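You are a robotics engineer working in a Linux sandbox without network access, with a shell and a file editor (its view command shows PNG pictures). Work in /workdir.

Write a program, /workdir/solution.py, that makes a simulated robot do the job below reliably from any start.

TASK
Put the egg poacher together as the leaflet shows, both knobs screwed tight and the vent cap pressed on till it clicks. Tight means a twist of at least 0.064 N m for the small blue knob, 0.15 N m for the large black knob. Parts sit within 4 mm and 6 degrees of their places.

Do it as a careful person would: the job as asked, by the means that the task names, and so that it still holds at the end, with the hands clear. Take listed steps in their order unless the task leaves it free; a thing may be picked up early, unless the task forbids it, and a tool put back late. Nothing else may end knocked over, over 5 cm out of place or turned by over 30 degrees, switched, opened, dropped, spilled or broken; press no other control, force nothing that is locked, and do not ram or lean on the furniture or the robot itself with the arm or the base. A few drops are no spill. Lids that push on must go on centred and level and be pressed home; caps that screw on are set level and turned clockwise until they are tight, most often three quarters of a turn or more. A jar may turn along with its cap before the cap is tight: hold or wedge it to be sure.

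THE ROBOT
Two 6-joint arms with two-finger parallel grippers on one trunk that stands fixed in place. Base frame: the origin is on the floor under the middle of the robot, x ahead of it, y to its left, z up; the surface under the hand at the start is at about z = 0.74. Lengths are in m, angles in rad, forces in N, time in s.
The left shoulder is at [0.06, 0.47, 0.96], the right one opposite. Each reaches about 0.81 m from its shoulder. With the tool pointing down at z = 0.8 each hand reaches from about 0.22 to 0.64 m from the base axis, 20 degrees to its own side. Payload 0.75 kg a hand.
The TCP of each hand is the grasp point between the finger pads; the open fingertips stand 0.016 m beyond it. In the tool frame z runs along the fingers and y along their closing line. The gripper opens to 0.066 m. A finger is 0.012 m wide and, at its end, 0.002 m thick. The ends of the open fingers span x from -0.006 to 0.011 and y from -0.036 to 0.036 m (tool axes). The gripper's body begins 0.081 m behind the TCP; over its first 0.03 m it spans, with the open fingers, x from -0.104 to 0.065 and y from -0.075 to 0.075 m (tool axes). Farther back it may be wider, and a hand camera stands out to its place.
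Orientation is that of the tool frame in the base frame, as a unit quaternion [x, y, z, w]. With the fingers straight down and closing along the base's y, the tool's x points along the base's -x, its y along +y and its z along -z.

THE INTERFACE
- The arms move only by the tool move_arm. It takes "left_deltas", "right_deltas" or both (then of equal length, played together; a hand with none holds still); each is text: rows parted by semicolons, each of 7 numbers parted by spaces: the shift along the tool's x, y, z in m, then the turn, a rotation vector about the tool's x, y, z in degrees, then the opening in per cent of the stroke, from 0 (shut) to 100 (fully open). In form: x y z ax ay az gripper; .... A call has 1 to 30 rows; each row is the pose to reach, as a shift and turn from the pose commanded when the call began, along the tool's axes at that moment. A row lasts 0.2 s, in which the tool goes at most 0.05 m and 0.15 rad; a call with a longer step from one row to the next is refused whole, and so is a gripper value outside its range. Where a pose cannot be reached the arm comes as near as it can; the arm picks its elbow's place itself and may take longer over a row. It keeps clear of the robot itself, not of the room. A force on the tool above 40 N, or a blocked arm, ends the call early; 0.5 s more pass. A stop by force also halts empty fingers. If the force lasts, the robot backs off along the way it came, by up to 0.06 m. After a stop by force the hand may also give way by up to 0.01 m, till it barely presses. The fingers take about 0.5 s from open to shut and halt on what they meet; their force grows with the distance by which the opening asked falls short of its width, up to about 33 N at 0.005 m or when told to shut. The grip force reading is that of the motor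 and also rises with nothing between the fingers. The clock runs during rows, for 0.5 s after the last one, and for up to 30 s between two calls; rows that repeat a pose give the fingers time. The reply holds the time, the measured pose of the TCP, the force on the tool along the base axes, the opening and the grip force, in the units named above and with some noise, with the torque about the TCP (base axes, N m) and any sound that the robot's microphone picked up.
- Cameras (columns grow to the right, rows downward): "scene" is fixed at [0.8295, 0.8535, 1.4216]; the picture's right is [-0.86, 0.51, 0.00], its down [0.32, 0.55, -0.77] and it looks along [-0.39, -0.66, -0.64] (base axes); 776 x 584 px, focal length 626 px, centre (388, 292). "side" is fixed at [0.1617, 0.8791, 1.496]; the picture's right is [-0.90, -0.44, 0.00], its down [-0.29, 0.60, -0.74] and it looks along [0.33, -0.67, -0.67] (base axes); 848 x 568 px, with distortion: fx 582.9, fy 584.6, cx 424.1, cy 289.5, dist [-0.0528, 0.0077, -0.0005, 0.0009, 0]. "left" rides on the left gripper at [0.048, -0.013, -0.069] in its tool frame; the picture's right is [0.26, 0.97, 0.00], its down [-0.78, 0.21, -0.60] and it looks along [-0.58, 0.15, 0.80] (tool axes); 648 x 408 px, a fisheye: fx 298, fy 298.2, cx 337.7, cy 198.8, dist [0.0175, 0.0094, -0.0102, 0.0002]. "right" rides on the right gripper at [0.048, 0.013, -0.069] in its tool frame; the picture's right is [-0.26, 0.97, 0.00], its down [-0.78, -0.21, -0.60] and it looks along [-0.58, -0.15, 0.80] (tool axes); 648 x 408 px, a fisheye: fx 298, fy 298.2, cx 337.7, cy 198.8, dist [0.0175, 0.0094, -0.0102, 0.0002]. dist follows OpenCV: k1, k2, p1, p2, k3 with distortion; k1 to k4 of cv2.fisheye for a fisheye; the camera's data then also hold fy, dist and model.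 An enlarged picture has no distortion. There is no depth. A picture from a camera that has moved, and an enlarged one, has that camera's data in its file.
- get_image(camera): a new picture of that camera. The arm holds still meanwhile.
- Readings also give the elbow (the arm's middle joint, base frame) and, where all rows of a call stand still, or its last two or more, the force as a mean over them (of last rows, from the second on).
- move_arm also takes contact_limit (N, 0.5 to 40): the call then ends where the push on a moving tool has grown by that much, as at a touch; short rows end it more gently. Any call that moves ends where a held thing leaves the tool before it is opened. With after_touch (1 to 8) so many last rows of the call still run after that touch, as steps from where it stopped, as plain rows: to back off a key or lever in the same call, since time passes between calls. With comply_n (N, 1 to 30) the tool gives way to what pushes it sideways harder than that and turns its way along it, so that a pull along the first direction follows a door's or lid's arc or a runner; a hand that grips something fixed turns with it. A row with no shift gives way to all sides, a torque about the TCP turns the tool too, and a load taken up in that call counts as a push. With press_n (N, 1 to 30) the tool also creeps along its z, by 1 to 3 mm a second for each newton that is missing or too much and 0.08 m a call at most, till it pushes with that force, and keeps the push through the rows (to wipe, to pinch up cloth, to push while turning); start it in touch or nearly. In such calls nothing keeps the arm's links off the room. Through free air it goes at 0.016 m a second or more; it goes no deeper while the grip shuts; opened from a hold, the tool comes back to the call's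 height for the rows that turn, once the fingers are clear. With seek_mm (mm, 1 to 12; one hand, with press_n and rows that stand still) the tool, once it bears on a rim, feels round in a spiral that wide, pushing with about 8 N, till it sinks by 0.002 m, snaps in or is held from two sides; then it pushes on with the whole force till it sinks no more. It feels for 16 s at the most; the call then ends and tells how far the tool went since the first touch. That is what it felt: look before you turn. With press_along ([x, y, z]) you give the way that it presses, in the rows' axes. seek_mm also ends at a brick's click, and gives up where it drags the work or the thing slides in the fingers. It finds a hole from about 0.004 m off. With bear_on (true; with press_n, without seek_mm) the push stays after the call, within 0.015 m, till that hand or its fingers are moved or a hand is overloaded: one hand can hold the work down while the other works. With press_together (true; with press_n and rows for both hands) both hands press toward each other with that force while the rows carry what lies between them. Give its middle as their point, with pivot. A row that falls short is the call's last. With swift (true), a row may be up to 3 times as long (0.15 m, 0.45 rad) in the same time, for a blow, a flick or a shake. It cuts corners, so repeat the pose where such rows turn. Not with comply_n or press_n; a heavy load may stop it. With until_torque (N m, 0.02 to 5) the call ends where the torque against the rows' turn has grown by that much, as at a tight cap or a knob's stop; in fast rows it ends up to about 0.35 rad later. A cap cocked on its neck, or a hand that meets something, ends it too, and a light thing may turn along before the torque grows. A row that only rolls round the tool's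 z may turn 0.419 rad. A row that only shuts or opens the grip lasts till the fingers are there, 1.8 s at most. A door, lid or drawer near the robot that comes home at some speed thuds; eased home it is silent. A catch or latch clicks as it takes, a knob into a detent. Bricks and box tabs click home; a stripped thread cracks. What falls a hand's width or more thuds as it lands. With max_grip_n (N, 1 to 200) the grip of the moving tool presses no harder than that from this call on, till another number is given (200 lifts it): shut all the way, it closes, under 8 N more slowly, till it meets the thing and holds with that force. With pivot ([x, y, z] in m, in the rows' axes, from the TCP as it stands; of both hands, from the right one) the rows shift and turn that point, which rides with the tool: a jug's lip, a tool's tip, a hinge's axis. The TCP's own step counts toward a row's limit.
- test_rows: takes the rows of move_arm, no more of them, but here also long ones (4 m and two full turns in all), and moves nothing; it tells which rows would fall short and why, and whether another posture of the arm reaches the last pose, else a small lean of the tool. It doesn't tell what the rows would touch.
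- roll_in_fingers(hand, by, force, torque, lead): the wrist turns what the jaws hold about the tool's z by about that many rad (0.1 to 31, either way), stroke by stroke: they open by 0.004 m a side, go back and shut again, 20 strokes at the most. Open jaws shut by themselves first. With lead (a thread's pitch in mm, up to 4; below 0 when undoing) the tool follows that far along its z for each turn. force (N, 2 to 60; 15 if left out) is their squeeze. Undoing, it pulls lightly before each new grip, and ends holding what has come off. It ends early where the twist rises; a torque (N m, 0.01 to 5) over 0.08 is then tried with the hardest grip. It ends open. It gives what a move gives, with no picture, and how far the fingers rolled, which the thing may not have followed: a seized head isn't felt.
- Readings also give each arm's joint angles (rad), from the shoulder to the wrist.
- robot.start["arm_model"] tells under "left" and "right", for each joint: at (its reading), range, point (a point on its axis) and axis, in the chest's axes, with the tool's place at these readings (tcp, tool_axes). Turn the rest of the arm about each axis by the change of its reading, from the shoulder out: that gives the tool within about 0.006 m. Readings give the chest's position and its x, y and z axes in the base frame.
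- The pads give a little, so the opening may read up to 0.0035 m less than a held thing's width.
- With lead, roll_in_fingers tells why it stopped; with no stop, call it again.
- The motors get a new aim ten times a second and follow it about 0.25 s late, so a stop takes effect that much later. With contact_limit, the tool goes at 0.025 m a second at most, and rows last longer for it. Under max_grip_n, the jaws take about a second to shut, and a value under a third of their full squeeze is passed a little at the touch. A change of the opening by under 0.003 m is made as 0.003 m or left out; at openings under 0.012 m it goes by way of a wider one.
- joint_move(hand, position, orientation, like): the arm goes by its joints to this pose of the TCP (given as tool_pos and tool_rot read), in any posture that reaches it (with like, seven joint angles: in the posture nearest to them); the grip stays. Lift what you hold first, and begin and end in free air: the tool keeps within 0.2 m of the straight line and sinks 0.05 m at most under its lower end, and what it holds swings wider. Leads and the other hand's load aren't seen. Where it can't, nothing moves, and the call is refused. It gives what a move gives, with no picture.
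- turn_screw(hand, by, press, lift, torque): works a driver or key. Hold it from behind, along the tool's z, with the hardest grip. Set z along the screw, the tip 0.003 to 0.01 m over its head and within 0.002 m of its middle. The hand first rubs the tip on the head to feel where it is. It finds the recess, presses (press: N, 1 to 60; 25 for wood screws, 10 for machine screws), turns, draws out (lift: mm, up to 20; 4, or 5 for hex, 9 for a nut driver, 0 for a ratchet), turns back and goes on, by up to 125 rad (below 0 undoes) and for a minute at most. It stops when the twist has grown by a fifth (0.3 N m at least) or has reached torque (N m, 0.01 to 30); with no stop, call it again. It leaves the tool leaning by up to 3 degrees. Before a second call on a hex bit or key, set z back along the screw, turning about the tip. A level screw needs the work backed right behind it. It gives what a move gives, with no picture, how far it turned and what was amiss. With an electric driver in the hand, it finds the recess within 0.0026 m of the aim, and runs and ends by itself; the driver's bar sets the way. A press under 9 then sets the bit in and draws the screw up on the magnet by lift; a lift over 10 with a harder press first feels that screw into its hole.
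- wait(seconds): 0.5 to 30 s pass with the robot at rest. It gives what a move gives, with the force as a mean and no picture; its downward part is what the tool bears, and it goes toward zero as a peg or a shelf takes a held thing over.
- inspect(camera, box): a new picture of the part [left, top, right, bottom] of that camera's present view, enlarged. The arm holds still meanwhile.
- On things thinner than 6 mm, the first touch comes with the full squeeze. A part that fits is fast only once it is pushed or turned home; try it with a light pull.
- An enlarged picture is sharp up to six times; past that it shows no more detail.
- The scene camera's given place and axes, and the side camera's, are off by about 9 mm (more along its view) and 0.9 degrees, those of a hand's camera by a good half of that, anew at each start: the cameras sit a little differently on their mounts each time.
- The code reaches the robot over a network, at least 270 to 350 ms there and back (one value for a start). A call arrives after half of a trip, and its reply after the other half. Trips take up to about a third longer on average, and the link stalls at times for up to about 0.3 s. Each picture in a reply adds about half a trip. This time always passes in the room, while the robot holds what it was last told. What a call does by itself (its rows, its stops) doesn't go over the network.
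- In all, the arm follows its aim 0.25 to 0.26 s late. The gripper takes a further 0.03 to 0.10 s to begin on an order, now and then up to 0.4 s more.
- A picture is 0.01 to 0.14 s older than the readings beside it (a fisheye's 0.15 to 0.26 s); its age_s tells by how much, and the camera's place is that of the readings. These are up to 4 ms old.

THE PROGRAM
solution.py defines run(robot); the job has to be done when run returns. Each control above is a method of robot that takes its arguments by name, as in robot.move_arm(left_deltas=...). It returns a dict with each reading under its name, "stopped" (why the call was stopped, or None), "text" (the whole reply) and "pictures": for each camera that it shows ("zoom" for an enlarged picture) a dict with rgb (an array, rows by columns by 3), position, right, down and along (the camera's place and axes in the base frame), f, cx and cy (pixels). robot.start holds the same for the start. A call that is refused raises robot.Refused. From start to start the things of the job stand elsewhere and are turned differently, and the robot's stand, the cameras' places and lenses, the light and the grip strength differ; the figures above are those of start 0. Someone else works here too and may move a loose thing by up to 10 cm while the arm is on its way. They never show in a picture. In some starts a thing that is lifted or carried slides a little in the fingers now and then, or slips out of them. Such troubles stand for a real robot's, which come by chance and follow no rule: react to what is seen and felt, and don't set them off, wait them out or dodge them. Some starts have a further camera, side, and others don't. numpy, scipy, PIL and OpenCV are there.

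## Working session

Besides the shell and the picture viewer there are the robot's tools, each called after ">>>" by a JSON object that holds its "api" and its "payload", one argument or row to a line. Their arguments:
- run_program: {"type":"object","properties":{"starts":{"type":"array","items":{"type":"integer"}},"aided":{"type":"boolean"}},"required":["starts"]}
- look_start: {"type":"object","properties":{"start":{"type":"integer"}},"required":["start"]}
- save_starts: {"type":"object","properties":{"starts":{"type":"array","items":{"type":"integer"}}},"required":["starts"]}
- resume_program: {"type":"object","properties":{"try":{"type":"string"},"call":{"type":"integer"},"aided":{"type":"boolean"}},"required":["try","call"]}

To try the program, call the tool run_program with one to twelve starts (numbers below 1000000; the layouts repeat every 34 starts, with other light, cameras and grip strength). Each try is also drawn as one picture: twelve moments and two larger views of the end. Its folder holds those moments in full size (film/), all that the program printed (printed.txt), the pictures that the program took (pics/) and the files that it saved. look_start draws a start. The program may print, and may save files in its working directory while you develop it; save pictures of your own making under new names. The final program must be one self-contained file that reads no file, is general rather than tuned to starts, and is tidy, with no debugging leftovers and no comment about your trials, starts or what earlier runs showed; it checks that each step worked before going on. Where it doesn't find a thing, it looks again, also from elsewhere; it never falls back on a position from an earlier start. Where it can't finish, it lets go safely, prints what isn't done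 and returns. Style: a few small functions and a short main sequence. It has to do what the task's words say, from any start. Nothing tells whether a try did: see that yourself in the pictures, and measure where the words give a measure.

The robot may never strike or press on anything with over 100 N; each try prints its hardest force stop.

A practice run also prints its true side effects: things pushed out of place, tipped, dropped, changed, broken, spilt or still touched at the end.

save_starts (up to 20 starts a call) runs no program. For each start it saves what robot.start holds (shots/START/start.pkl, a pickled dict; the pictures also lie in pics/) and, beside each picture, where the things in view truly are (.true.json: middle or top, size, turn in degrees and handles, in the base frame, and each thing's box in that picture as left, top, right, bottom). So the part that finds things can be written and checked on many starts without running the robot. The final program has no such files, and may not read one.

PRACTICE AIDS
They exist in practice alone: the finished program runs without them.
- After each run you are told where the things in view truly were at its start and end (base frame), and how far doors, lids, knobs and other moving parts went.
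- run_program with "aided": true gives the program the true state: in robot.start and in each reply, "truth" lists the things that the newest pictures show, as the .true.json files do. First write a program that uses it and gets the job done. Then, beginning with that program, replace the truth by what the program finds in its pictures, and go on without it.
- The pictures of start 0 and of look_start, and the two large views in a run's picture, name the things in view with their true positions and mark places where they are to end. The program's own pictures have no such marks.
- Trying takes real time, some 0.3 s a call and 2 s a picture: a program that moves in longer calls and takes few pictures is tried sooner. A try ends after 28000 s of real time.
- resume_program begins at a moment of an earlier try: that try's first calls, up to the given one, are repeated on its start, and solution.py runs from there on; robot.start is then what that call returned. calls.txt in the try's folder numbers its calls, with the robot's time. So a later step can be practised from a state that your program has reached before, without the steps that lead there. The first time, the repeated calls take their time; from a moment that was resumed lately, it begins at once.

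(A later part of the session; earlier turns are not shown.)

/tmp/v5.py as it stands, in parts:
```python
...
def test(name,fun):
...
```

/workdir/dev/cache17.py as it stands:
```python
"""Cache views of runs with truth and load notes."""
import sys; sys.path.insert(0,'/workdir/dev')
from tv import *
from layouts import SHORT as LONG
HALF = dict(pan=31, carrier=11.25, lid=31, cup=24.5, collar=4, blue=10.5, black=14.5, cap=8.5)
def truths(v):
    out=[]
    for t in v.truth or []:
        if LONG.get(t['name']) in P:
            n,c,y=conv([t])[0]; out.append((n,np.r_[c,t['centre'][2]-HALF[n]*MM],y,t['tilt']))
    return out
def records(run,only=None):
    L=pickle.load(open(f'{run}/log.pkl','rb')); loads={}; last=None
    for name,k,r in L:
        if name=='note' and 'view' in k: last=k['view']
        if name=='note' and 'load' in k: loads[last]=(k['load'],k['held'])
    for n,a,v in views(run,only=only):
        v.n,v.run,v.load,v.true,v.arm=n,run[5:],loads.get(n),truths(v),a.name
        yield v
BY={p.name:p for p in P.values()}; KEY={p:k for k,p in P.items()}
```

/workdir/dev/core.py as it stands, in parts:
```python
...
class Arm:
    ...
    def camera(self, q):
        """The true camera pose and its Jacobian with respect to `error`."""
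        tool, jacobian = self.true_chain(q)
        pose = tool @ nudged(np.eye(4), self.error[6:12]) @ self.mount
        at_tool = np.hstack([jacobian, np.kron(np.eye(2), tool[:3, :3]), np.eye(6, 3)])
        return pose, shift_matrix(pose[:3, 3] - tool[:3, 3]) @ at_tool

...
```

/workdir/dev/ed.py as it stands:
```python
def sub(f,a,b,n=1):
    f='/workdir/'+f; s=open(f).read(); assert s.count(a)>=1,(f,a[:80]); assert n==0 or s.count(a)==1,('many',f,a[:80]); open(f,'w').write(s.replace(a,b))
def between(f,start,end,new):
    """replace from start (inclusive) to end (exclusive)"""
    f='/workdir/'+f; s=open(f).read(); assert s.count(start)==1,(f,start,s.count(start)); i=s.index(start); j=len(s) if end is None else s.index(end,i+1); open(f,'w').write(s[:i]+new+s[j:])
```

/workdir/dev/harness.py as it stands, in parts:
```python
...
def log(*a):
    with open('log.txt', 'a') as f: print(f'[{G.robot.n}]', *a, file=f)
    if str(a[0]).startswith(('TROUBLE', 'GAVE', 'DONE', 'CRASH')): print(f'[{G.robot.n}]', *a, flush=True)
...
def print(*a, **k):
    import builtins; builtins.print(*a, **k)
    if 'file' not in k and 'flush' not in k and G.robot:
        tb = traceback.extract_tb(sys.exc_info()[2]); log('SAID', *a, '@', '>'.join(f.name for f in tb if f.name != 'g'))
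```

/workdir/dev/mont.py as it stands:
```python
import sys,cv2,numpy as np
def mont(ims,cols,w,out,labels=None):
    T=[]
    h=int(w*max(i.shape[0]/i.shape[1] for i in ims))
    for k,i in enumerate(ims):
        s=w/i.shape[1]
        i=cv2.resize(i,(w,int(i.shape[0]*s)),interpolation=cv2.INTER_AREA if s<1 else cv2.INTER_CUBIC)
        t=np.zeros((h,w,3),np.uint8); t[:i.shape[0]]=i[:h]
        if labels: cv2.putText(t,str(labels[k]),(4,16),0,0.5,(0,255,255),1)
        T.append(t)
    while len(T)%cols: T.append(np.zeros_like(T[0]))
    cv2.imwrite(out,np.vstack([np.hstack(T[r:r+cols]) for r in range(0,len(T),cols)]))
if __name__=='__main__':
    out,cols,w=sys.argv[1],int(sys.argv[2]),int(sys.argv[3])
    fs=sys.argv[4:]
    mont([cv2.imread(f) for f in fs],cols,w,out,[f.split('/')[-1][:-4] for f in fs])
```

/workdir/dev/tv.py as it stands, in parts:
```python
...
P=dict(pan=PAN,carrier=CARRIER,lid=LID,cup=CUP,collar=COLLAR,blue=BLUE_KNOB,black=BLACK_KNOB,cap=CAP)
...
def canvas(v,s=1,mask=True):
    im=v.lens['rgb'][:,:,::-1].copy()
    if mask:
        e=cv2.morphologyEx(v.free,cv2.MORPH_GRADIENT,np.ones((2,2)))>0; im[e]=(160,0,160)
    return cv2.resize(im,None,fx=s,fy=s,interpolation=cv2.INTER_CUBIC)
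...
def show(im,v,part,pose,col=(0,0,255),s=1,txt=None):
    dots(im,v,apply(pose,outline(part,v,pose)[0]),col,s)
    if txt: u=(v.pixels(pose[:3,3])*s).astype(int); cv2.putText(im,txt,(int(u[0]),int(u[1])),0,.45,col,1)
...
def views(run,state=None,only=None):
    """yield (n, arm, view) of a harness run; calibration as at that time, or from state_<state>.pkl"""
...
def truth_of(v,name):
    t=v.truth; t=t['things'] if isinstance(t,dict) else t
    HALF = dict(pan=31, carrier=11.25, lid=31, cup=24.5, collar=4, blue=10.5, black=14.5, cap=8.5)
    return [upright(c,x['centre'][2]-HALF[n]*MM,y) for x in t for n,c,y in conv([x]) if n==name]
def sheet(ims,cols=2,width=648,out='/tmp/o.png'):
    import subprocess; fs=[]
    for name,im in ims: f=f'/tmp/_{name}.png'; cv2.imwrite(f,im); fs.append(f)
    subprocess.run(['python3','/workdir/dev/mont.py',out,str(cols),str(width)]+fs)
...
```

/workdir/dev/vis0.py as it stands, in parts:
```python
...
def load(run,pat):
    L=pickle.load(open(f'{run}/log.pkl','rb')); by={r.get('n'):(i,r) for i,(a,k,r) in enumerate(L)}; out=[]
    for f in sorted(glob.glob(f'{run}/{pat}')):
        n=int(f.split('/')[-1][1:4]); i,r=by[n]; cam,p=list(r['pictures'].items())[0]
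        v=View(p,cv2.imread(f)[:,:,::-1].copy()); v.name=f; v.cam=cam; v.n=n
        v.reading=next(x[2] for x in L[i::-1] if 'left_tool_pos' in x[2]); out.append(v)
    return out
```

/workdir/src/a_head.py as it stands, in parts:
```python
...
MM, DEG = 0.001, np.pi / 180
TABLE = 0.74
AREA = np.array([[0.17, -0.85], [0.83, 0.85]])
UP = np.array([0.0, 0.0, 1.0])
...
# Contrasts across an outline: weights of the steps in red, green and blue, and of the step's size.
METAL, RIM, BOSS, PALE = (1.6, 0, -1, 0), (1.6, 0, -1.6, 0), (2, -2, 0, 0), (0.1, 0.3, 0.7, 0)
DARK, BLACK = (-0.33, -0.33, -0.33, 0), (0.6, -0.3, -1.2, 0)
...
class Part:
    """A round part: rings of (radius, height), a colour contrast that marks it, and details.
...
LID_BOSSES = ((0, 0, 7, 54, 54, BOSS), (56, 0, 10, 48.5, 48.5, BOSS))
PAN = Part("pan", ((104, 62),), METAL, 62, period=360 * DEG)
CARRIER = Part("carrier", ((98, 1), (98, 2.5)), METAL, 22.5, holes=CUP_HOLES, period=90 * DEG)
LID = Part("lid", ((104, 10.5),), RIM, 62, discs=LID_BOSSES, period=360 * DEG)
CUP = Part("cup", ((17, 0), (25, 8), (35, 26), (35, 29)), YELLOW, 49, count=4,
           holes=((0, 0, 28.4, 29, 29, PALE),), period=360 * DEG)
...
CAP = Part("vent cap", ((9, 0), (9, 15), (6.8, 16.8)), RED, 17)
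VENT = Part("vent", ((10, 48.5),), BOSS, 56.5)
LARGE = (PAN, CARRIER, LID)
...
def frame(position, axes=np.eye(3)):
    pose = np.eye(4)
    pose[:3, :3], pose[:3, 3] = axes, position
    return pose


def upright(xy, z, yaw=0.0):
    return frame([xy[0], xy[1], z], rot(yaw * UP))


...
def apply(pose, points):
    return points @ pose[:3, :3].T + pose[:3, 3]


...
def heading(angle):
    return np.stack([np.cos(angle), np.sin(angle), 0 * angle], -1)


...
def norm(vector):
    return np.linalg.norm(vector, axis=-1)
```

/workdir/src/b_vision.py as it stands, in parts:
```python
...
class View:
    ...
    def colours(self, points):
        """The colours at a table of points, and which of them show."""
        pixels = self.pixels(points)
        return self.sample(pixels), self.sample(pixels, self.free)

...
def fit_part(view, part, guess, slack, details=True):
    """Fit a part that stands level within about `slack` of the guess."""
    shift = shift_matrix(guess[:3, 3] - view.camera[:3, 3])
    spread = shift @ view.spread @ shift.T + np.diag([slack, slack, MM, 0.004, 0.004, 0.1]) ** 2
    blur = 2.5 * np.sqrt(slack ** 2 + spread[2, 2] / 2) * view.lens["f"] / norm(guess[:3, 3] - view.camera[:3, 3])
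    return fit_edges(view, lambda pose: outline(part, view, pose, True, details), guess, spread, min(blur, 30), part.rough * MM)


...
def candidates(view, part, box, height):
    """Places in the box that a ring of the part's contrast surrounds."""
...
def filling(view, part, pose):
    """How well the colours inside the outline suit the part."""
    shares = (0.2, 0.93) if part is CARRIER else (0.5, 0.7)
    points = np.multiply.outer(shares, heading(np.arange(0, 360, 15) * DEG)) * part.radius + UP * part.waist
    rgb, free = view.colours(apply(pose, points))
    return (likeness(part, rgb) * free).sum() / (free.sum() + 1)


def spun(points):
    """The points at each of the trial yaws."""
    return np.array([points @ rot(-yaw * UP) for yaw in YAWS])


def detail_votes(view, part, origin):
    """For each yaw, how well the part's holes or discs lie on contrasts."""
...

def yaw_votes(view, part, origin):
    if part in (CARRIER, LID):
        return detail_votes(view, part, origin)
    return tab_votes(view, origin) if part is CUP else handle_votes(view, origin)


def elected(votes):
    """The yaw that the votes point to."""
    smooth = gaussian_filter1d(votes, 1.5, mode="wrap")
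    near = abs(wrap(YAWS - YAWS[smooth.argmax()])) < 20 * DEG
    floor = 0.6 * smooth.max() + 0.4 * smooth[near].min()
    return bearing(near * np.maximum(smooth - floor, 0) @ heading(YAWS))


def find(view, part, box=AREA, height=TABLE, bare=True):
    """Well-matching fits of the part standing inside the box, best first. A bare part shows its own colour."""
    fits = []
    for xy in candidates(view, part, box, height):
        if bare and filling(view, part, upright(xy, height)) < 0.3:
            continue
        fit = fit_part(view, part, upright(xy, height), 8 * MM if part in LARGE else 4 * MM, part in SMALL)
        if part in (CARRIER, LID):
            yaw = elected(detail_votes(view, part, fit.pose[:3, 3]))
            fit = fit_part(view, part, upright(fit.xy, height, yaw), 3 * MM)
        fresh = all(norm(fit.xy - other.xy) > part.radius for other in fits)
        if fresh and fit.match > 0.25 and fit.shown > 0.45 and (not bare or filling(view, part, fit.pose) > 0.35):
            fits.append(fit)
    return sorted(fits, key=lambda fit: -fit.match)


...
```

```bash
cd /workdir; cat dev/harness.py dev/x9.py; cat /tmp/v5.py; cat dev/ed.py; cat dev/build.sh
```

```text
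# ---------------------------------------------------------------- dev harness
import sys, pickle, traceback, time
sys.path.insert(0, '/workdir/dev')
from rec import Rec
from layouts import conv, layout, SHORT as LONG
np.set_printoptions(precision=1, suppress=True, linewidth=200)
SHORT = dict(pan=PAN, carrier=CARRIER, lid=LID, cup=CUP, collar=COLLAR, blue=BLUE_KNOB, black=BLACK_KNOB, cap=CAP)
_look = Arm.look
def look_and_save(self):
    view = _look(self)
    n = self.robot.n
    cv2.imwrite(f'i{n:04d}.png', view.lens['rgb'][:, :, ::-1])
    self.robot.note(view=n, arm=self.name, q=view.q, opening=view.opening, error=self.error.copy(), spread=self.error_spread.copy(), mount=self.mount, white=self.white)
    return view
Arm.look = look_and_save
def say(robot, *a): print(f'[{robot.n}]', *a, flush=True)
def dump(bench, name):
    arms = [{k: (v and bench.things.index(v) if k == 'load' else v) for k, v in a.__dict__.items() if k not in ('robot', 'reading')} for a in bench.arms]
    things = [{**t.__dict__, 'part': t.part.name} for t in bench.things]
    n = bench.left.robot.n
    pickle.dump(dict(arms=arms, things=things, busy=bench.busy and bench.busy.name, n=n, places=getattr(bench, 'places', None), room=getattr(bench, 'room', None), reserved=bench.reserved), open(f'state_{name}.pkl', 'wb'))
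    log('checkpoint', name)
def restore(robot, name):
    import glob
    S = [(pickle.load(open(f, 'rb')), f) for f in sorted(glob.glob(f'/workdir/runs/*/state_{name}.pkl'), reverse=True)]
    s, f = min(S, key=lambda s: round(sum(abs(a['q'] - np.array(robot.start[a['name'] + '_joint angles'])[JOINTS]).sum() for a in s[0]['arms']), 3))
    print('restored', f, s['n']); bench = Bench.__new__(Bench); arms = []
    reply = robot.wait(seconds=0.5); robot.n = s['n'] + 1
    for d in s['arms']:
        a = Arm.__new__(Arm); a.__dict__.update(d); a.robot = robot; a.reading = reply; arms.append(a)
    bench.left, bench.right = bench.arms = tuple(arms); parts = {p.name: p for p in (*SHORT.values(), VENT)}
    bench.things = [Thing(**{k: v for k, v in {**t, 'part': parts[t['part']]}.items() if k in Thing.__dataclass_fields__}) for t in s['things']]
    bench.busy = {a.name: a for a in arms}.get(s['busy']); bench.witness = None
    bench.places, bench.room, bench.reserved = s.get('places'), s.get('room'), s.get('reserved')
    for a in arms: a.load = None if a.load is None else bench.things[a.load]
    G.bench = bench
    return bench
def true_things(robot):
    t = robot.start['truth']; t = t['things'] if isinstance(t, dict) else t
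    return [Thing(SHORT[n], upright(c, TABLE, y)) for n, c, y in conv(t) if n in SHORT]
def guarded(robot, main):
    G.robot = robot = Rec(robot)
    try: main(robot)
    except Exception: traceback.print_exc(file=sys.stdout)
    finally: robot.save()
def tr(robot, reply=None):
    """short truth from a fresh look"""
    t = (reply or robot.get_image(camera='scene')).get('truth'); t = t['things'] if isinstance(t, dict) else t
    return t
def brief(things, *names):
    return ' | '.join(f"{t['name'].split()[-1]} {np.array(t['centre']) * 1000} y{t['yaw']} t{t['tilt']}" for t in things if any(n in t['name'] for n in names))
def force(arm): return np.array(arm.reading.get(arm.name + '_mean force', arm.read('force')))
class G: robot = None; bench = None; quiet = False
NAME = {v: k for k, v in SHORT.items()}
HALF = dict(pan=31, carrier=11.25, lid=31, cup=24.5, collar=4, blue=10.5, black=14.5, cap=8.5)
def truth_now():
    out = {}
    for _, _, r in G.robot.log[::-1][:60]:
        for t in r.get('truth') or []:
            if LONG.get(t['name']) in SHORT and (LONG[t['name']] not in out or out[LONG[t['name']]][0] is r): out.setdefault(LONG[t['name']], [r]).append(t)
    return {k: v[1:] for k, v in out.items()}
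NAME[VENT] = 'vent'
def true_of(part, xy):
    if part is VENT:
        t = true_of(LID, xy); return t and (t[0] + 56 * heading(np.radians(t[1])), t[1], t[2])
    ts = truth_now().get(NAME[part])
    if not ts: return None
    t = min(ts, key=lambda t: norm(conv([t])[0][1] - xy)); n, c, y = conv([t])[0]
    return np.r_[c * 1000, t['centre'][2] * 1000 - 740 - HALF[n]], t['yaw'], t['tilt']
def vs_truth(part, pose):
    t = true_of(part, pose[:2, 3])
    if t is None: return ''
    o = f"err {(pose[:3, 3] - TABLE * UP) * 1000 - t[0]}"
    if part.period: o += ' yaw %.0f' % np.degrees(wrap(bearing(pose[:, 0]) - t[1] * DEG, part.period))
    return o + (f' TILT {t[2]}' if t[2] > 1 else '')
def vs_seat(part, xy):
    base, radius, height, _ = SEATS[part]; t, b = true_of(part, xy), true_of(base, xy)
    if t is None or b is None: return ''
    turns = [b[1] + 45 + 90 * k for k in range(4)] if part is CUP else [b[1]]
    turn = min(turns, key=lambda a: norm(t[0] - b[0] - radius * heading(np.radians(a))))
    o = f"TRUE off seat {t[0] - b[0] - radius * heading(np.radians(turn)) - height * UP} tilt {t[2]}"
    return o + (' yaw %.0f' % np.degrees(wrap((t[1] - turn) * DEG, part.period)) if part.period else '')
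def extra(arm):
    return ' '.join(l for l in arm.reading['text'].split('\n') if not l.startswith(('left_', 'right_', 'time_s', 'chest', 'truth', 'left joints', 'right joints', 'stops so')))[:330]
def log(*a):
    with open('log.txt', 'a') as f: print(f'[{G.robot.n}]', *a, file=f)
    if str(a[0]).startswith(('TROUBLE', 'GAVE', 'DONE', 'CRASH')): print(f'[{G.robot.n}]', *a, flush=True)
def wrapped(name, after, owner=None):
    f = getattr(owner, name) if owner else globals()[name]
    def g(*a, **k):
        r = f(*a, **k)
        try: after(r, *a, **k)
        except Exception: traceback.print_exc(file=sys.stdout)
        return r
    setattr(owner, name, g) if owner else globals().__setitem__(name, g)
G.fits = []
def remember(r, *a, **k): G.fit = r; G.fits = G.fits[-5:] + [r]
wrapped('fit_edges', remember)
_update = Thing.update
def update(self, view, fit): G.used = fit; _update(self, view, fit)
Thing.update = update
def after_sight(ok, bench, arm, thing, view, slack):
    f = G.used if ok else G.fit
    log(' sight', arm.name[0], thing.part.name, 'slack %.0f' % (slack * 1000), ok, 'm %.2f s %.2f' % (f.match, f.shown), vs_truth(thing.part, thing.pose), 'votes %.2f' % np.max(thing.votes) if thing.part.period else '')
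wrapped('sight', after_sight)
_measure = measure_load
def measure_load(arm, view):
    before = arm.held; G.robot.note(load=arm.load.part.name, held=arm.held); G.fits = []; r = _measure(arm, view)
    f = G.fits[0]
    log(' load', arm.name[0], arm.load.part.name, 'open %.1f' % (1000 * arm.read('opening')), 'm', '/'.join('%.2f' % f.match for f in G.fits), 's %.2f' % f.shown, 'change', twist_between(before, inverse(arm.tool) @ f.pose if arm.load.part is LID else arm.held) * [1000, 1000, 1000, 57, 57, 57], vs_truth(arm.load.part, arm.tool @ arm.held)); return r
wrapped('pick', lambda arm, bench, thing, choose: log('PICKED', arm.name, thing.part.name, 'lean %.0f' % np.degrees(np.arccos(min(1, -arm.tool[2, 2])))))
def after_offer(seat, bench, arm):
    log('OFFERED', arm.load.part.name, 'believed', (arm.tool @ arm.held - seat)[:3, 3] * 1000, vs_seat(arm.load.part, seat[:2, 3])); G.seat = seat; G.part = arm.load.part
wrapped('offer', after_offer)
def state(arm):
    part = arm.load.part
    if G.seat is None or G.part is not part: return vs_truth(part, arm.tool @ arm.held)
    return f"bel {(arm.tool @ arm.held - G.seat)[:3, 3] * 1000} {vs_seat(part, G.seat[:2, 3])} F {force(arm).round()} op {1000 * arm.read('opening'):.1f}"
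G.seat = None
wrapped('stir', lambda r, arm, m, w: log('  stir', w, state(arm)), Arm)
wrapped('bear', lambda r, arm, n: arm.load and log('  bear', n, state(arm)), Arm)
wrapped('descend', lambda r, arm, seat: log('  descended', state(arm)))
wrapped('release', lambda r, arm: arm.load and log('  released', state(arm)))
wrapped('set_aside', lambda r, bench, thing: log('SET ASIDE', thing.part.name, thing.xy * 1000, vs_truth(thing.part, thing.pose)))
wrapped('drag_pan', lambda r, bench, pan: log('DRAGGED', pan.xy * 1000, vs_truth(PAN, pan.pose)))
def after_install(r, bench, thing):
    log('INSTALLED', thing.part.name, vs_seat(thing.part, thing.xy), 't %.0f' % bench.busy.reading['time_s']); G.seat = None; dump(bench, f'{NAME[thing.part]}{sum(t.fitted for t in bench.things)}')
wrapped('install', after_install)
_take = Arm.take_in
def take_in(self, reply):
    _take(self, reply)
    if G.robot and extra(self).strip() and not G.quiet: log('  !', extra(self)[:200])
Arm.take_in = take_in
def which(robot):
    pan = [x for x in conv(robot.start['truth']) if x[0] in ('pan', 'carrier', 'lid')]
    return min(range(34), key=lambda i: sum(norm(c - x[1]) for n, c, y in layout(i) for x in pan if x[0] == n))
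def angles(arm, knob):
    k, b, p = (true_of(x, knob.xy) for x in (knob.part, SEATS[knob.part][0], PAN))
    return 'q6 %.0f lag %.0f Tz %.2f Fz %.0f op %.1f knob %.0f base %.0f pan %.0f z %.1f hand %s' % (np.degrees(arm.q @ arm.clockwise), 1000 * (arm.command - arm.q) @ arm.clockwise, arm.read('ft_torque')[2], force(arm)[2], 1000 * arm.read('opening'), k[1], b[1], p[1], k[0][2] - b[0][2] - SEATS[knob.part][2], (arm.tool[:3, 3] - TABLE * UP) * 1000 - k[0]) + (f' TILT {b[2]}' if b[2] > 1 else '')
def after_glide(r, arm, change, rows, **o):
    if rows == 30:
        knob = arm.load or min((t for t in G.bench.things if t.part in TWISTS), key=lambda t: norm(t.pose[:3, 3] - arm.tool[:3, 3]))
        log('  turned %.0f' % np.degrees(change @ arm.clockwise), o, 'free' if r else 'STOP', angles(arm, knob))
wrapped('glide', after_glide, Arm)
def whole(bench):
    return ' ; '.join(f"{NAME[t.part]} {vs_seat(t.part, t.xy)[14:]}" for t in bench.stack if t.part not in (PAN, VENT)) + f" ; pan {true_of(PAN, WORK)[0][:2]}"
def after_square(r, bench, knob):
    log('FASTENED', whole(bench)); dump(bench, 'fastened_' + NAME[knob.part])
wrapped('fasten', after_square)
def after_skew(r, bench, knob):
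    b, p = (true_of(x, knob.xy) for x in (SEATS[knob.part][0], PAN))
    log('SKEW believed %.1f true %.0f' % (np.degrees(r), np.degrees(wrap((b[1] - p[1]) * DEG, SEATS[knob.part][0].period))), 'pan', vs_truth(PAN, bench[PAN].pose), 'votes %.2f %.2f' % (np.max(bench[PAN].votes), np.max(bench[SEATS[knob.part][0]].votes)))
wrapped('skew', after_skew)
wrapped('start_thread', lambda r, bench, arm, seat: log('CAUGHT' if r else 'MISSED', off(arm, bench[SEATS[arm.load.part][0]].pose)[:2] * 1000, state(arm)))
wrapped('lower', lambda r, bench, arm, seat: log('DOWN' if r else 'MISSED', state(arm)))
wrapped('sink', lambda r, arm, n: arm.load or log('  pressed', n, 'F', force(arm).round(), vs_seat(CAP, arm.tool[:2, 3]), 'tip', (apply(arm.tool, np.array([3.5, 0, 15.8]) * MM) - G.bench[CAP].pose[:3, 3]) * 1000))
wrapped('press_home', lambda r, bench, cap: log('PRESSED', vs_seat(CAP, cap.xy)))
wrapped('screw_tight', lambda r, bench, knob: (log('TIGHT', angles(bench.busy, knob)), dump(bench, 'tight_' + NAME[knob.part])))
wrapped('survey', lambda r, bench: (dump(bench, 'survey'), [log('  ', t.part.name, vs_truth(t.part, t.pose)) for t in bench.things]))
wrapped('bring_pan', lambda r, bench, pan: dump(bench, 'dragged'))
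_init = Bench.__init__
def bench_init(self, robot): _init(self, robot); G.bench = self
Bench.__init__ = bench_init
def print(*a, **k):
    import builtins; builtins.print(*a, **k)
    if 'file' not in k and 'flush' not in k and G.robot:
        tb = traceback.extract_tb(sys.exc_info()[2]); log('SAID', *a, '@', '>'.join(f.name for f in tb if f.name != 'g'))
_run = run
def main(robot):
    _run(robot)
    if robot.start.get('truth'): log('END', 't %.0f' % G.bench.left.reading['time_s'], whole(G.bench))
def run(robot): guarded(robot, main)
from v2 import *
import dataclasses
T=[]
for r in pickle.load(open('/tmp/views_020.pkl','rb')):
    lid=r['things']['lid']
    if lid and abs(lid[0][2,3]-TABLE)<.002 and not r['load'] and norm(lid[0][:3,3]-r['camera'][:3,3])<.45:
        v=thaw(r); f=fit_part(v,LID,lid[0],4*MM,False)
        if f.match>.3 and f.shown>.45: T.append((r,v,upright(f.xy,f.pose[2,3],bearing(lid[0][:,0]))))
def test(name,fun):
  s=name
  for D in (W,T):
    out=[]; rng=np.random.default_rng(0)
    for r,v,lid in D:
        p=apply(lid,np.array([56,0,48.5])*MM); o=lid[:3,3]+np.r_[rng.normal(0,.0008,2),0]
        vis=v.colours(p+.01*heading(YAWS[::10])[None])[1].mean()
        vt=fun(v,o); e=np.degrees(wrap(elected(vt)-bearing(lid[:,0]))); far=abs(wrap(YAWS-bearing(lid[:,0])))>.25
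        out.append([vis,abs(e),vt[~far].max(),vt[far].max()])
    out=np.array(out); g=out[:,0]>.7
    s+=' | n %d wrong %d err %s true %s false %s'%(g.sum(),(out[g,1]>6).sum(),np.percentile(out[g,1],[50,90]),(np.percentile(out[g,2],[2,10,50])*100).round().astype(int),(np.percentile(out[:,3],[50,90,98])*100).round().astype(int))
  print(s,flush=True)
def region(view,origin,ri=7.5,ro=12.5,ws=.3,wn=.5,sc=.1,wl=.6):
    around=heading(np.arange(0,360,22.5)*DEG); c=origin+spun(np.array([[56,0,48.5]])*MM)
    stub=np.array([[x,y,z] for x,y in ((1.5,0),(-1.5,0),(0,1.5),(0,-1.5)) for z in (1,4,7)])
    (a,fa),(b,fb),(s,fs)=(view.colours(c+x*MM) for x in (ri*around,ro*around,stub))
    M=np.array([[wl/3]*3,[-1.5,3,-1.5],[1.2,0,-1.2]]).T
    disc=np.median(a,1,keepdims=True); d=lambda x:np.clip(norm((x-disc)@M)/sc,0,1)
    lg=np.log(disc[:,0]+.03); tint=lg[:,1]-(lg[:,0]+lg[:,2])/2
    return ((d(b)-.5)*fb-(d(a)-.2)*fa).mean(1)+ws*((d(s)-.5)*fs).mean(1)-wn*np.clip(tint/.03,-.3,1)*fa.mean(1)
if __name__=='__main__':
  old=lambda v,o:detail_votes(v,LID,o); test('old',old)
  part=dataclasses.replace(LID,discs=((56,0,10,48.5,48.5,(3,-6,3,.3)),)); new=lambda v,o:detail_votes(v,part,o)/2; test('new',new)
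  test('region',region)
  for k in (dict(ws=0),dict(ws=.6),dict(wn=0),dict(wn=1),dict(sc=.15),dict(sc=.2),dict(wl=.3),dict(wl=1),dict(ri=6.5),dict(ro=13.5)): test(str(k),lambda v,o:region(v,o,**k))
  test('sum',lambda v,o:region(v,o)+new(v,o))
def sub(f,a,b,n=1):
    f='/workdir/'+f; s=open(f).read(); assert s.count(a)>=1,(f,a[:80]); assert n==0 or s.count(a)==1,('many',f,a[:80]); open(f,'w').write(s.replace(a,b))
def between(f,start,end,new):
    """replace from start (inclusive) to end (exclusive)"""
    f='/workdir/'+f; s=open(f).read(); assert s.count(start)==1,(f,start,s.count(start)); i=s.index(start); j=len(s) if end is None else s.index(end,i+1); open(f,'w').write(s[:i]+new+s[j:])
#!/bin/bash
# build.sh [tail files...] -> dev/core.py (library only) and solution.py (library + tails)
cd /workdir; cat src/[a-f]_*.py > dev/core.py
if [ $# -gt 0 ]; then cat dev/core.py "$@" > solution.py; fi
```

```bash
cd /workdir; cat > /tmp/e1.py <<'EOF'
import sys; sys.path.insert(0,'/workdir/dev')
from ed import *
A,B,C,D,E,F=['src/%s.py'%n for n in ('a_head','b_vision','c_arm','d_bench','e_handling','f_task')]
sub(A,'(2, -2, 0, 0), (0.1','(3, -6, 3, 0.4), (0.1')
sub(A,'PAN = Part("pan", ((104, 62),), METAL, 62','PAN = Part("pan", ((104, 62),), RIM, 62')
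sub(A,'VENT = Part("vent", ((10, 48.5),), BOSS, 56.5)','VENT = Part("vent", ((10, 42.5), (10, 48.5)), BOSS, 56.5, discs=((0, 0, 10, 48.5, 48.5, BOSS),), rough=0.7)')
between(B,'def yaw_votes(','def elected(','''def vent_votes(view, origin):
    """For each yaw, how well the picture suits the lid's vent there: an even disc unlike the glass and its stub."""
    middle = origin + spun(np.array([[56, 0, 48.5]]) * MM)
    around = heading(np.arange(0, 360, 22.5) * DEG)
    stub = np.vstack([1.5 * around[::4] + z * UP for z in (1, 4, 7)])
    disc, disc_free = view.colours(middle + 7.5 * MM * around)
    own = np.median(disc, 1, keepdims=True)

    def unlike(spots, usual):
        rgb, free = view.colours(middle + spots * MM)
        difference = norm((rgb - own) @ np.array([[0.2, -1.5, 1.2], [0.2, 3, 0], [0.2, -1.5, -1.2]]))
        return ((np.clip(difference / 0.15, 0, 1) - usual) * free).mean(1)

    glassy = np.clip(np.log(own[:, 0] + 0.03) @ [-0.5, 1, -0.5] / 0.03, -0.3, 1) * disc_free.mean(1)
    votes = unlike(12.5 * around, 0.5) - unlike(7.5 * around, 0.2) + 0.6 * unlike(stub, 0.5) - 0.5 * glassy
    return maximum_filter1d(votes + detail_votes(view, LID, origin), 3, mode="wrap")


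def yaw_votes(view, part, origin):
    if part is CARRIER:
        return detail_votes(view, part, origin)
    return {CUP: tab_votes, LID: vent_votes, PAN: handle_votes}[part](view, origin)


''')
sub(B,'yaw = elected(detail_votes(view, part, fit.pose[:3, 3]))','yaw = elected(yaw_votes(view, part, fit.pose[:3, 3]))')
sub(B,'upright(xy, height)) < 0.3:','upright(xy, height)) < 0.2:')
sub(B,'filling(view, part, fit.pose) > 0.35)','filling(view, part, fit.pose) + fit.match / 3 > 0.45)')
EOF
python3 /tmp/e1.py; bash dev/build.sh; export OMP_NUM_THREADS=1; cat /tmp/v2.py | head -30; cat /tmp/sv.py; cat dev/tv.py
```

```text
from v1 import *
ref=Part('vent',((10,48.5),),(3,-6,3,.4),56.5)
key=lambda r:(r['s'],r['arm']); D={}
for r,v,lid in V:
    p=lid@frame([.056,0,0]); f=fit_part(v,ref,upright(p[:2,3],p[2,3]),4*MM)
    if f.match>.4: D.setdefault(key(r),[]).append(f.pose[:3,3]-p[:3,3])
D={k:np.median(x,0) for k,x in D.items()}
W=[(r,v,frame(lid[:3,3]+D[key(r)],lid[:3,:3])) for r,v,lid in V if key(r) in D]
def trial(part,show_bad=False,slack=2.5*MM):
    out=[]; ims=[]
    for r,v,lid in W:
        p=lid@frame([.056,0,0]); fs=[fit_part(v,part,upright(p[:2,3]+d,p[2,3]),slack) for d in np.array([[0,0],[3,2],[-2,-3]])*MM]
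        if fs[0].shown<.4: continue
        at=lambda f: v.pixels(apply(f.pose,.0485*UP))*f.distance/298*1000
        u=max(norm(at(f)-at(fs[0])) for f in fs); e=max(norm(f.xy-p[:2,3]) for f in fs)*1000
        out.append([fs[0].match,u,e,fs[0].distance])
        if show_bad and (u>1.5 or fs[0].match<.25):
            im,to=crop(v,apply(p,.0485*UP),.022,144)
            for f,c in zip(fs,((0,0,255),(0,255,0),(255,0,0))):
                for x in to(apply(f.pose,outline(part,v,f.pose)[0])).round().astype(int): cv2.circle(im,tuple(map(int,x)),0,c,1)
            cv2.putText(im,f"{r['s']}/{r['n']} "+' '.join('%.0f'%(100*f.match) for f in fs),(0,10),0,.35,(0,0,255)); ims.append(im)
    out=np.array(out)
    if ims: grid(ims[:45],9)
    return 'n %d match pct %s  unstable %d  err pct %s'%(len(out),np.percentile(out[:,0],[2,10,50]).round(2),(out[:,1]>1.5).sum(),np.percentile(out[:,2],[50,90,98]).round(1))
if __name__=='__main__':
    np.set_printoptions(precision=2); print(trial(ref,True))
import sys; sys.path.insert(0,'/workdir/dev')
from cache17 import *
for run in sys.argv[1:]:
    V=[v for v in records(run,only=range(0,30))]
    parts=[part for part in LARGE + SMALL for _ in range(part.count)]
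    s=int(run.split('start')[-1]); S=pickle.load(open(f'{run}/state_survey.pkl','rb'))
    V=[v for n,a,v in views(run,state='survey',only=range(0,30))]
    T=identify(V,parts); tr=layout(s); o=[]
    for t in T:
        n,c,y=min((x for x in tr if x[0]==KEY[t.part]),key=lambda x:norm(x[1]-t.xy))
        o.append('%s %.0f%s'%(n,1000*norm(c-t.xy),'/%.0f(%.2f)'%(np.degrees(wrap(t.yaw-y,t.part.period)),t.votes.max()) if t.part.period else ''))
    print(s,len(T),' '.join(sorted(o)),flush=True)
"""Offline helpers."""
import sys,pickle,glob,time; sys.path.insert(0,'/workdir/dev')
from core import *; from layouts import layout,conv; from mont import mont
np.set_printoptions(precision=1,suppress=True,linewidth=200)
P=dict(pan=PAN,carrier=CARRIER,lid=LID,cup=CUP,collar=COLLAR,blue=BLUE_KNOB,black=BLACK_KNOB,cap=CAP)
class Fake:
    def __init__(s,i): s.start=pickle.load(open(f'/workdir/shots/{i}/start.pkl','rb'))
def canvas(v,s=1,mask=True):
    im=v.lens['rgb'][:,:,::-1].copy()
    if mask:
        e=cv2.morphologyEx(v.free,cv2.MORPH_GRADIENT,np.ones((2,2)))>0; im[e]=(160,0,160)
    return cv2.resize(im,None,fx=s,fy=s,interpolation=cv2.INTER_CUBIC)
def dots(im,v,X,col=(0,0,255),s=1):
    for u in v.pixels(X):
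        x,y=int(round((u[0]+.5)*s-.5)),int(round((u[1]+.5)*s-.5))
        if 0<=x<im.shape[1] and 0<=y<im.shape[0]: im[y:y+2,x:x+2]=col
def show(im,v,part,pose,col=(0,0,255),s=1,txt=None):
    dots(im,v,apply(pose,outline(part,v,pose)[0]),col,s)
    if txt: u=(v.pixels(pose[:3,3])*s).astype(int); cv2.putText(im,txt,(int(u[0]),int(u[1])),0,.45,col,1)
def replay(run,start):
    """yield (arm, picture) for the hand pictures of an old-format run"""
    L=pickle.load(open(f'{run}/log.pkl','rb')); r=Fake(start); A={h:Arm(r,h) for h in('left','right')}; last=None
    for h,a in A.items(): a.calibrate_mount(r.start['pictures'][h])
    for name,k,rep in L[1:]:
        if 'left_tool_pos' in rep: last=rep
        if name=='get_image' and k['camera'] in A:
            f=glob.glob(f"{run}/i{rep['n']:03d}.png")
            if f:
                a=A[k['camera']]; a.take_in(last); p=dict(rep['pictures'][k['camera']]); p['rgb']=cv2.imread(f[0])[:,:,::-1].copy(); yield a,p,rep['n']
def views(run,state=None,only=None):
    """yield (n, arm, view) of a harness run; calibration as at that time, or from state_<state>.pkl"""
    L=pickle.load(open(f'{run}/log.pkl','rb')); s=int(run.rstrip('/').split('start')[-1].split('_')[0])
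    r=Fake(s%34); 
    if 'arm_model' in L[0][2]:
        for h in('left','right'): L[0][2]['pictures'][h]['rgb']=r.start['pictures'][h]['rgb']
        r.start=L[0][2]
    A={h:Arm(r,h) for h in('left','right')}; S=state and pickle.load(open(state if '/' in state else f'{run}/state_{state}.pkl','rb'))
    for i,(name,k,rep) in enumerate(L):
        if name=='note' and 'view' in k and (only is None or k['view'] in only):
            a=A[k['arm']]; p=dict(L[i-1][2]['pictures'][a.name]); p['rgb']=cv2.imread(f"{run}/i{k['view']:04d}.png")[:,:,::-1].copy()
            a.error,a.error_spread,a.mount,a.white=k['error'],k['spread'],k['mount'],k['white']
            if S:
                d=[x for x in S['arms'] if x['name']==a.name][0]; a.error,a.error_spread=d['error'],d['error_spread']
            a.q=k['q']; a.reading={a.name+'_opening':k['opening']}
            v=a.view_of(p); v.truth=L[i-1][2].get('truth'); v.tool=a.tool
            yield k['view'],a,v
def truth_of(v,name):
    t=v.truth; t=t['things'] if isinstance(t,dict) else t
    HALF = dict(pan=31, carrier=11.25, lid=31, cup=24.5, collar=4, blue=10.5, black=14.5, cap=8.5)
    return [upright(c,x['centre'][2]-HALF[n]*MM,y) for x in t for n,c,y in conv([x]) if n==name]
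def sheet(ims,cols=2,width=648,out='/tmp/o.png'):
    import subprocess; fs=[]
    for name,im in ims: f=f'/tmp/_{name}.png'; cv2.imwrite(f,im); fs.append(f)
    subprocess.run(['python3','/workdir/dev/mont.py',out,str(cols),str(width)]+fs)
def pics(run,ns): return [(f'{run[-3:]}_{n}',cv2.imread(f'/workdir/runs/{run}/i{n:04d}.png')) for n in ns]
PARTS={p.name:p for p in P.values()}
def thaw(r,run='020'):
    v=View({**r['lens'],'rgb':cv2.imread(f"/workdir/runs/{r.get('run',run)}_start{r['s']}/i{r['n']:04d}.png")[:,:,::-1].copy()},r['white'])
    v.free=np.unpackbits(r['free'])[:408*648].reshape(408,648).copy(); v.camera,v.spread,v.tool=r['camera'],r['spread'],r['tool']
    if r['load']: v.hide_part(PARTS[r['load'][0]],r['tool']@r['load'][1])
    return v
def crop(v,point,size,out=120):
    c=v.pixels(point); s=size*v.lens['f']/norm(point-v.camera[:3,3]); k=2*s/out
    M=np.array([[k,0,c[0]-s],[0,k,c[1]-s]])
    return cv2.warpAffine(v.lens['rgb'][:,:,::-1],M,(out,out),flags=cv2.INTER_CUBIC|cv2.WARP_INVERSE_MAP),lambda X:(v.pixels(X)-(c-s))/k
def grid(ims,cols,out='/tmp/o.png'):
    ims=ims+[0*ims[0]]*(-len(ims)%cols); cv2.imwrite(out,np.vstack([np.hstack(ims[i:i+cols]) for i in range(0,len(ims),cols)]))
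def calls(run,a,b,rows=False):
    L=pickle.load(open(f'/workdir/runs/{run}/log.pkl','rb')); r=Fake(0); r.start={**L[0][2],'pictures':{h:{**L[0][2]['pictures'][h],'rgb':r.start['pictures'][h]['rgb']} for h in('left','right')}}
    for name,k,rep in L:
        if name=='move_arm' and a<=rep.get('n',0)<=b:
            h='left' if 'left_deltas' in k else 'right'; R=np.array([x.split() for x in k[h+'_deltas'].split(';')],float)
            q=np.array(rep[h+'_joint angles'])[JOINTS]
            print(rep['n'],h[0],len(R),'rows to',R[-1,:3]*1000,R[-1,3:6].round(),'%.0f'%R[-1,6],'pos',np.array(rep[h+'_tool_pos'])*1000-[0,0,740],'q',' '.join('%.2f'%x for x in q),'F',np.round(rep[h+'_force']).astype(int),'STOP' if rep['stopped'] else '', 'swift' if k.get('swift') else '')
            if rows: print(R[:,:6]*[1000,1000,1000,1,1,1])
```

```bash
cd /workdir; export OMP_NUM_THREADS=1; ls runs | tr '\n' ' '; echo; (cd /tmp; cat > v8.py <<'EOF'
from v5 import *
test('final',vent_votes)
EOF
time python3 v8.py) & (time python3 /tmp/sv.py runs/020_*); wait
```

```text
003_start8 004_start0 005_start0 006_start13 006_start2 006_start24 006_start8 007_start0 007_start1 008_start0 008_start1 009_start0 009_start1 009_start10 009_start14 009_start17 009_start21 009_start23 009_start27 009_start3 009_start30 009_start33 009_start5 010_start0 010_start10 011_start0 012_start0 013_start0 014_start0 015_start0 016_start0 017_start0 017_start1 017_start10 017_start13 017_start16 017_start2 017_start21 017_start23 017_start27 017_start30 017_start32 017_start5 018_start0 018_start1 018_start10 018_start13 018_start16 018_start2 018_start21 018_start23 018_start27 018_start30 018_start32 018_start5 019_start0 019_start1 019_start10 019_start13 019_start16 019_start2 019_start21 019_start23 019_start32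 019_start5 020_start105 020_start109 020_start111 020_start114 020_start117 020_start119 020_start122 020_start124 020_start128 020_start129 020_start132 020_start133 
105 11 black 5 blue 5 cap 9 carrier 5/1(3.02) collar 5 cup 5/-1(0.67) cup 6/-0(1.92) cup 6/0(1.53) cup 6/0(1.96) lid 4/0(3.52) pan 3/-1(0.90)
109 11 black 0 blue 4 cap 1 carrier 6/-0(2.29) collar 1 cup 4/-0(1.61) cup 4/0(0.81) cup 5/1(0.97) cup 6/0(0.66) lid 1/-0(3.01) pan 1/-1(0.91)
179
final | n 110 wrong 2 err [1.1 2.2] true [ 60  79 118] false [44 65 80] | n 123 wrong 0 err [0.7 1.7] true [ 96 110 137] false [44 79 93]
111 11 black 3 blue 4 cap 4 carrier 4/0(2.80) collar 4 cup 4/-1(1.09) cup 4/0(0.49) cup 5/-0(0.81) cup 5/-1(0.87) lid 3/0(3.90) pan 4/0(0.99)
114 11 black 2 blue 2 cap 2 carrier 7/-0(2.74) collar 2 cup 6/-0(0.63) cup 6/-0(1.13) cup 6/-1(0.61) cup 6/-1(0.98) lid 2/0(3.94) pan 1/-0(0.96)
117 11 black 4 blue 3 cap 2 carrier 2/0(2.80) collar 3 cup 2/0(0.58) cup 3/0(1.04) cup 3/0(1.19) cup 3/1(0.48) lid 4/0(3.38) pan 3/-1(0.90)
119 11 black 3 blue 1 cap 3 carrier 1/0(3.58) collar 3 cup 0/-0(0.29) cup 0/1(0.34) cup 1/-3(0.74) cup 1/1(0.34) lid 3/-0(2.08) pan 1/-1(0.91)
122 11 black 2 blue 5 cap 3 carrier 7/0(3.41) collar 1 cup 6/-0(0.34) cup 6/-0(0.63) cup 7/-0(0.99) cup 8/-0(0.69) lid 3/-0(2.33) pan 8/1(0.53)
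124 10 black 6 blue 10 cap 8 carrier 11/-0(3.97) collar 7 cup 10/0(0.98) cup 11/-0(0.37) cup 11/1(0.67) cup 11/1(0.67) pan 11/-4(0.46)
128 11 black 7 blue 5 cap 11 carrier 4/-0(2.23) collar 7 cup 4/-0(1.16) cup 5/-0(1.01) cup 5/-1(0.66) cup 6/0(0.88) lid 6/1(2.67) pan 6/-1(1.06)
129 11 black 3 blue 6 cap 6 carrier 7/0(2.09) collar 4 cup 3/-1(0.95) cup 5/-0(2.27) cup 7/-0(0.67) cup 7/1(0.64) lid 4/-0(2.25) pan 5/-1(0.89)
132 11 black 12 blue 13 cap 13 carrier 2/0(1.74) collar 13 cup 1/0(0.81) cup 3/0(0.71) cup 3/0(0.85) cup 4/0(1.78) lid 12/0(3.83) pan 13/-1(0.93)
133 11 black 4 blue 5 cap 5 carrier 9/-0(2.29) collar 5 cup 10/0(1.75) cup 10/1(0.84) cup 6/0(0.35) cup 9/2(0.45) lid 4/0(3.27) pan 4/-1(0.75)
real	0m23.707s
user	0m20.757s
sys	0m2.089s

real	2m4.630s
user	2m6.755s
sys	0m1.781s
```

```bash
cd /workdir; export OMP_NUM_THREADS=1; cat > /tmp/e2.py <<'EOF'
import sys; sys.path.insert(0,'/workdir/dev')
from ed import *
A,B,C,D,E,F=['src/%s.py'%n for n in ('a_head','b_vision','c_arm','d_bench','e_handling','f_task')]
sub(B,'''    glassy = np.clip(np.log(own[:, 0] + 0.03) @ [-0.5, 1, -0.5] / 0.03, -0.3, 1) * disc_free.mean(1)
    votes = unlike(12.5 * around, 0.5) - unlike(7.5 * around, 0.2) + 0.6 * unlike(stub, 0.5) - 0.5 * glassy
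''','''    glassy = np.clip(np.log(own[:, 0] + 0.03) @ [-0.5, 1, -0.5] / 0.03, -0.3, 1)
    votes = unlike(12.5 * around, 0.5) - unlike(7.5 * around, 0.2) + 0.6 * unlike(stub, 0.5)
    votes -= (1 + glassy) / 2 * disc_free.mean(1)
''')
EOF
python3 /tmp/e2.py; bash dev/build.sh; cd /tmp; python3 v8.py & cat > /tmp/t1.py <<'EOF'
import sys; sys.path.insert(0,'/workdir/dev')
from tv import *
run='/workdir/runs/020_start124'; S=pickle.load(open(run+'/state_survey.pkl','rb')); print(S['n'])
ims=[]
for n,a,v in views(run,state='survey',only=range(0,60)):
    t=truth_of(v,'lid')
    if not t: continue
    f=fit_part(v,LID,t[0],8*MM,False)
    if f.shown>.4: 
        print(n,a.name,'m %.2f s %.2f fill %.2f'%(f.match,f.shown,filling(v,LID,f.pose)),'cands',[int(1000*norm(c-f.xy)) for c in candidates(v,LID,AREA,TABLE)],len(find(v,LID))); im=canvas(v); show(im,v,LID,f.pose); ims.append((str(n),im))
sheet(ims[:4])
EOF
python3 /tmp/t1.py; wait
```

```text
59
8 left m 0.23 s 0.70 fill 0.22 cands [503, 1, 386] 0
19 right m 0.69 s 1.00 fill 0.12 cands [3, 97, 232] 0
21 right m 0.75 s 1.00 fill 0.12 cands [0, 264, 381] 0
23 right m 0.62 s 0.74 fill 0.10 cands [1, 250, 222] 0
25 right m 0.79 s 0.60 fill 0.13 cands [2, 584, 322] 0
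34 left m 0.77 s 0.60 fill 0.37 cands [468, 0, 211] 1
36 left m 0.64 s 0.75 fill 0.32 cands [2, 477, 238] 1
47 right m 0.58 s 0.65 fill 0.16 cands [1, 586, 508] 0
49 right m 0.74 s 0.56 fill 0.12 cands [253, 4, 308] 0
51 right m 0.71 s 0.82 fill 0.11 cands [0, 263, 475] 0
53 right m 0.79 s 0.72 fill 0.10 cands [1, 615, 513] 0
55 right m 0.92 s 0.42 fill 0.19 cands [1, 580, 512] 0
179
final | n 110 wrong 6 err [1.1 3.1] true [11 29 70] false [13 25 41] | n 123 wrong 1 err [0.8 2.2] true [46 61 87] false [14 34 43]
```

View /tmp/o.png

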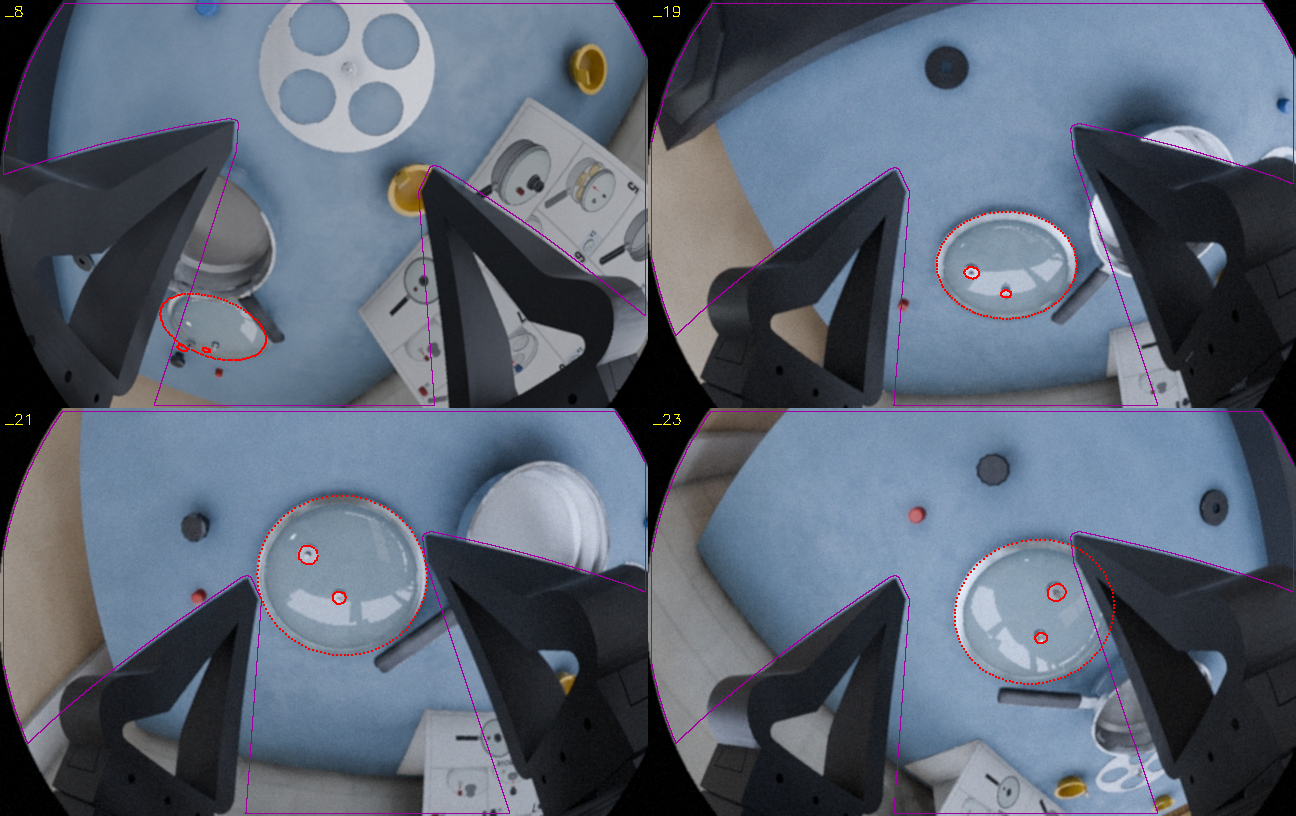

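```bash
cd /tmp; export OMP_NUM_THREADS=1; cat > /tmp/t2.py <<'EOF'
import sys; sys.path.insert(0,'/workdir/dev')
from tv import *
np.set_printoptions(precision=3)
import collections
for run in sorted(glob.glob('/workdir/runs/020_*'))+sorted(glob.glob('/workdir/runs/018_*')):
  D=collections.defaultdict(list)
  for n,a,v in views(run,state='survey',only=range(0,30)):
    for name in ('lid','pan','carrier'):
      t=truth_of(v,name); part=P[name]
      if not t or norm(t[0][:3,3]-v.camera[:3,3])>.5: continue
      shares = (0.2, 0.93) if part is CARRIER else (0.5, 0.7)
      points = np.multiply.outer(shares, heading(np.arange(0, 360, 15) * DEG)) * part.radius + UP * part.waist
      rgb, free = v.colours(apply(t[0], points))
      if free.mean()<.6: continue
      r,g,b=np.log(rgb[free>0]+.03).T
      D[a.name,name].append([np.median(r-b),np.median(g-(r+b)/2),filling(v,part,t[0]),filling(v,LID,t[0]@frame([0,0,part.waist-LID.waist]))])
  print(run[-8:],' | '.join('%s %s w%.2f t%.3f f%.2f/%.2f'%(k[0][0],k[1][:3],*np.median(x,0)) for k,x in sorted(D.items(),key=lambda p:p[0][::-1])))
EOF
python3 /tmp/t2.py
```

```text
start105 l car w0.20 t-0.031 f0.98/0.01 | r lid w0.08 t0.028 f0.65/0.65 | l pan w0.27 t-0.019 f0.97/0.00 | r pan w0.21 t-0.030 f0.98/0.00
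start109 l car w0.22 t-0.031 f0.98/0.01 | r lid w0.10 t0.018 f0.64/0.64 | r pan w0.23 t-0.035 f0.97/0.00
start111 l car w0.24 t-0.023 f0.98/0.00 | r lid w0.09 t0.013 f0.55/0.55 | r pan w0.28 t-0.036 f0.97/0.00
start114 l car w0.15 t-0.015 f0.98/0.03 | r lid w0.08 t0.020 f0.69/0.69 | r pan w0.16 t-0.018 f0.98/0.00
start117 l car w0.15 t-0.020 f0.98/0.00 | r car w0.17 t-0.027 f0.97/0.00 | r lid w0.08 t0.013 f0.49/0.49 | r pan w0.23 t-0.025 f0.97/0.00
start119 l car w0.18 t-0.013 f0.97/0.05 | r lid w0.06 t0.018 f0.64/0.64 | l pan w0.22 t-0.015 f0.97/0.00 | r pan w0.20 t-0.019 f0.97/0.00
start122 l car w0.21 t-0.023 f0.95/0.03 | r lid w0.08 t0.024 f0.66/0.66 | l pan w0.20 t-0.028 f0.97/0.00
start124 l car w0.22 t-0.018 f0.81/0.00 | r lid w0.14 t0.000 f0.13/0.13 | l pan w0.21 t-0.021 f0.98/0.00
start128 l car w0.18 t-0.031 f0.98/0.01 | r lid w0.10 t0.015 f0.55/0.55 | r pan w0.21 t-0.036 f0.98/0.00
start129 l car w0.15 t-0.019 f0.97/0.03 | r lid w0.07 t0.019 f0.72/0.72 | r pan w0.18 t-0.025 f0.98/0.01
start132 l car w0.20 t-0.032 f0.98/0.01 | r lid w0.11 t0.022 f0.72/0.72 | r pan w0.23 t-0.031 f0.98/0.00
start133 l car w0.19 t-0.023 f0.95/0.03 | r lid w0.06 t0.025 f0.70/0.70 | r pan w0.20 t-0.027 f0.98/0.00Traceback (most recent call last):
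  File "/tmp/t2.py", line 7, in <module>
    for n,a,v in views(run,state='survey',only=range(0,30)):
                 ~~~~~^^^^^^^^^^^^^^^^^^^^^^^^^^^^^^^^^^^^^
  File "/workdir/dev/tv.py", line 37, in views
    A={h:Arm(r,h) for h in('left','right')}; S=state and pickle.load(open(state if '/' in state else f'{run}/state_{state}.pkl','rb'))
                                                                     ~~~~^^^^^^^^^^^^^^^^^^^^^^^^^^^^^^^^^^^^^^^^^^^^^^^^^^^^^^^^^^^^
FileNotFoundError: [Errno 2] No such file or directory: '/workdir/runs/018_start0/state_survey.pkl'
```

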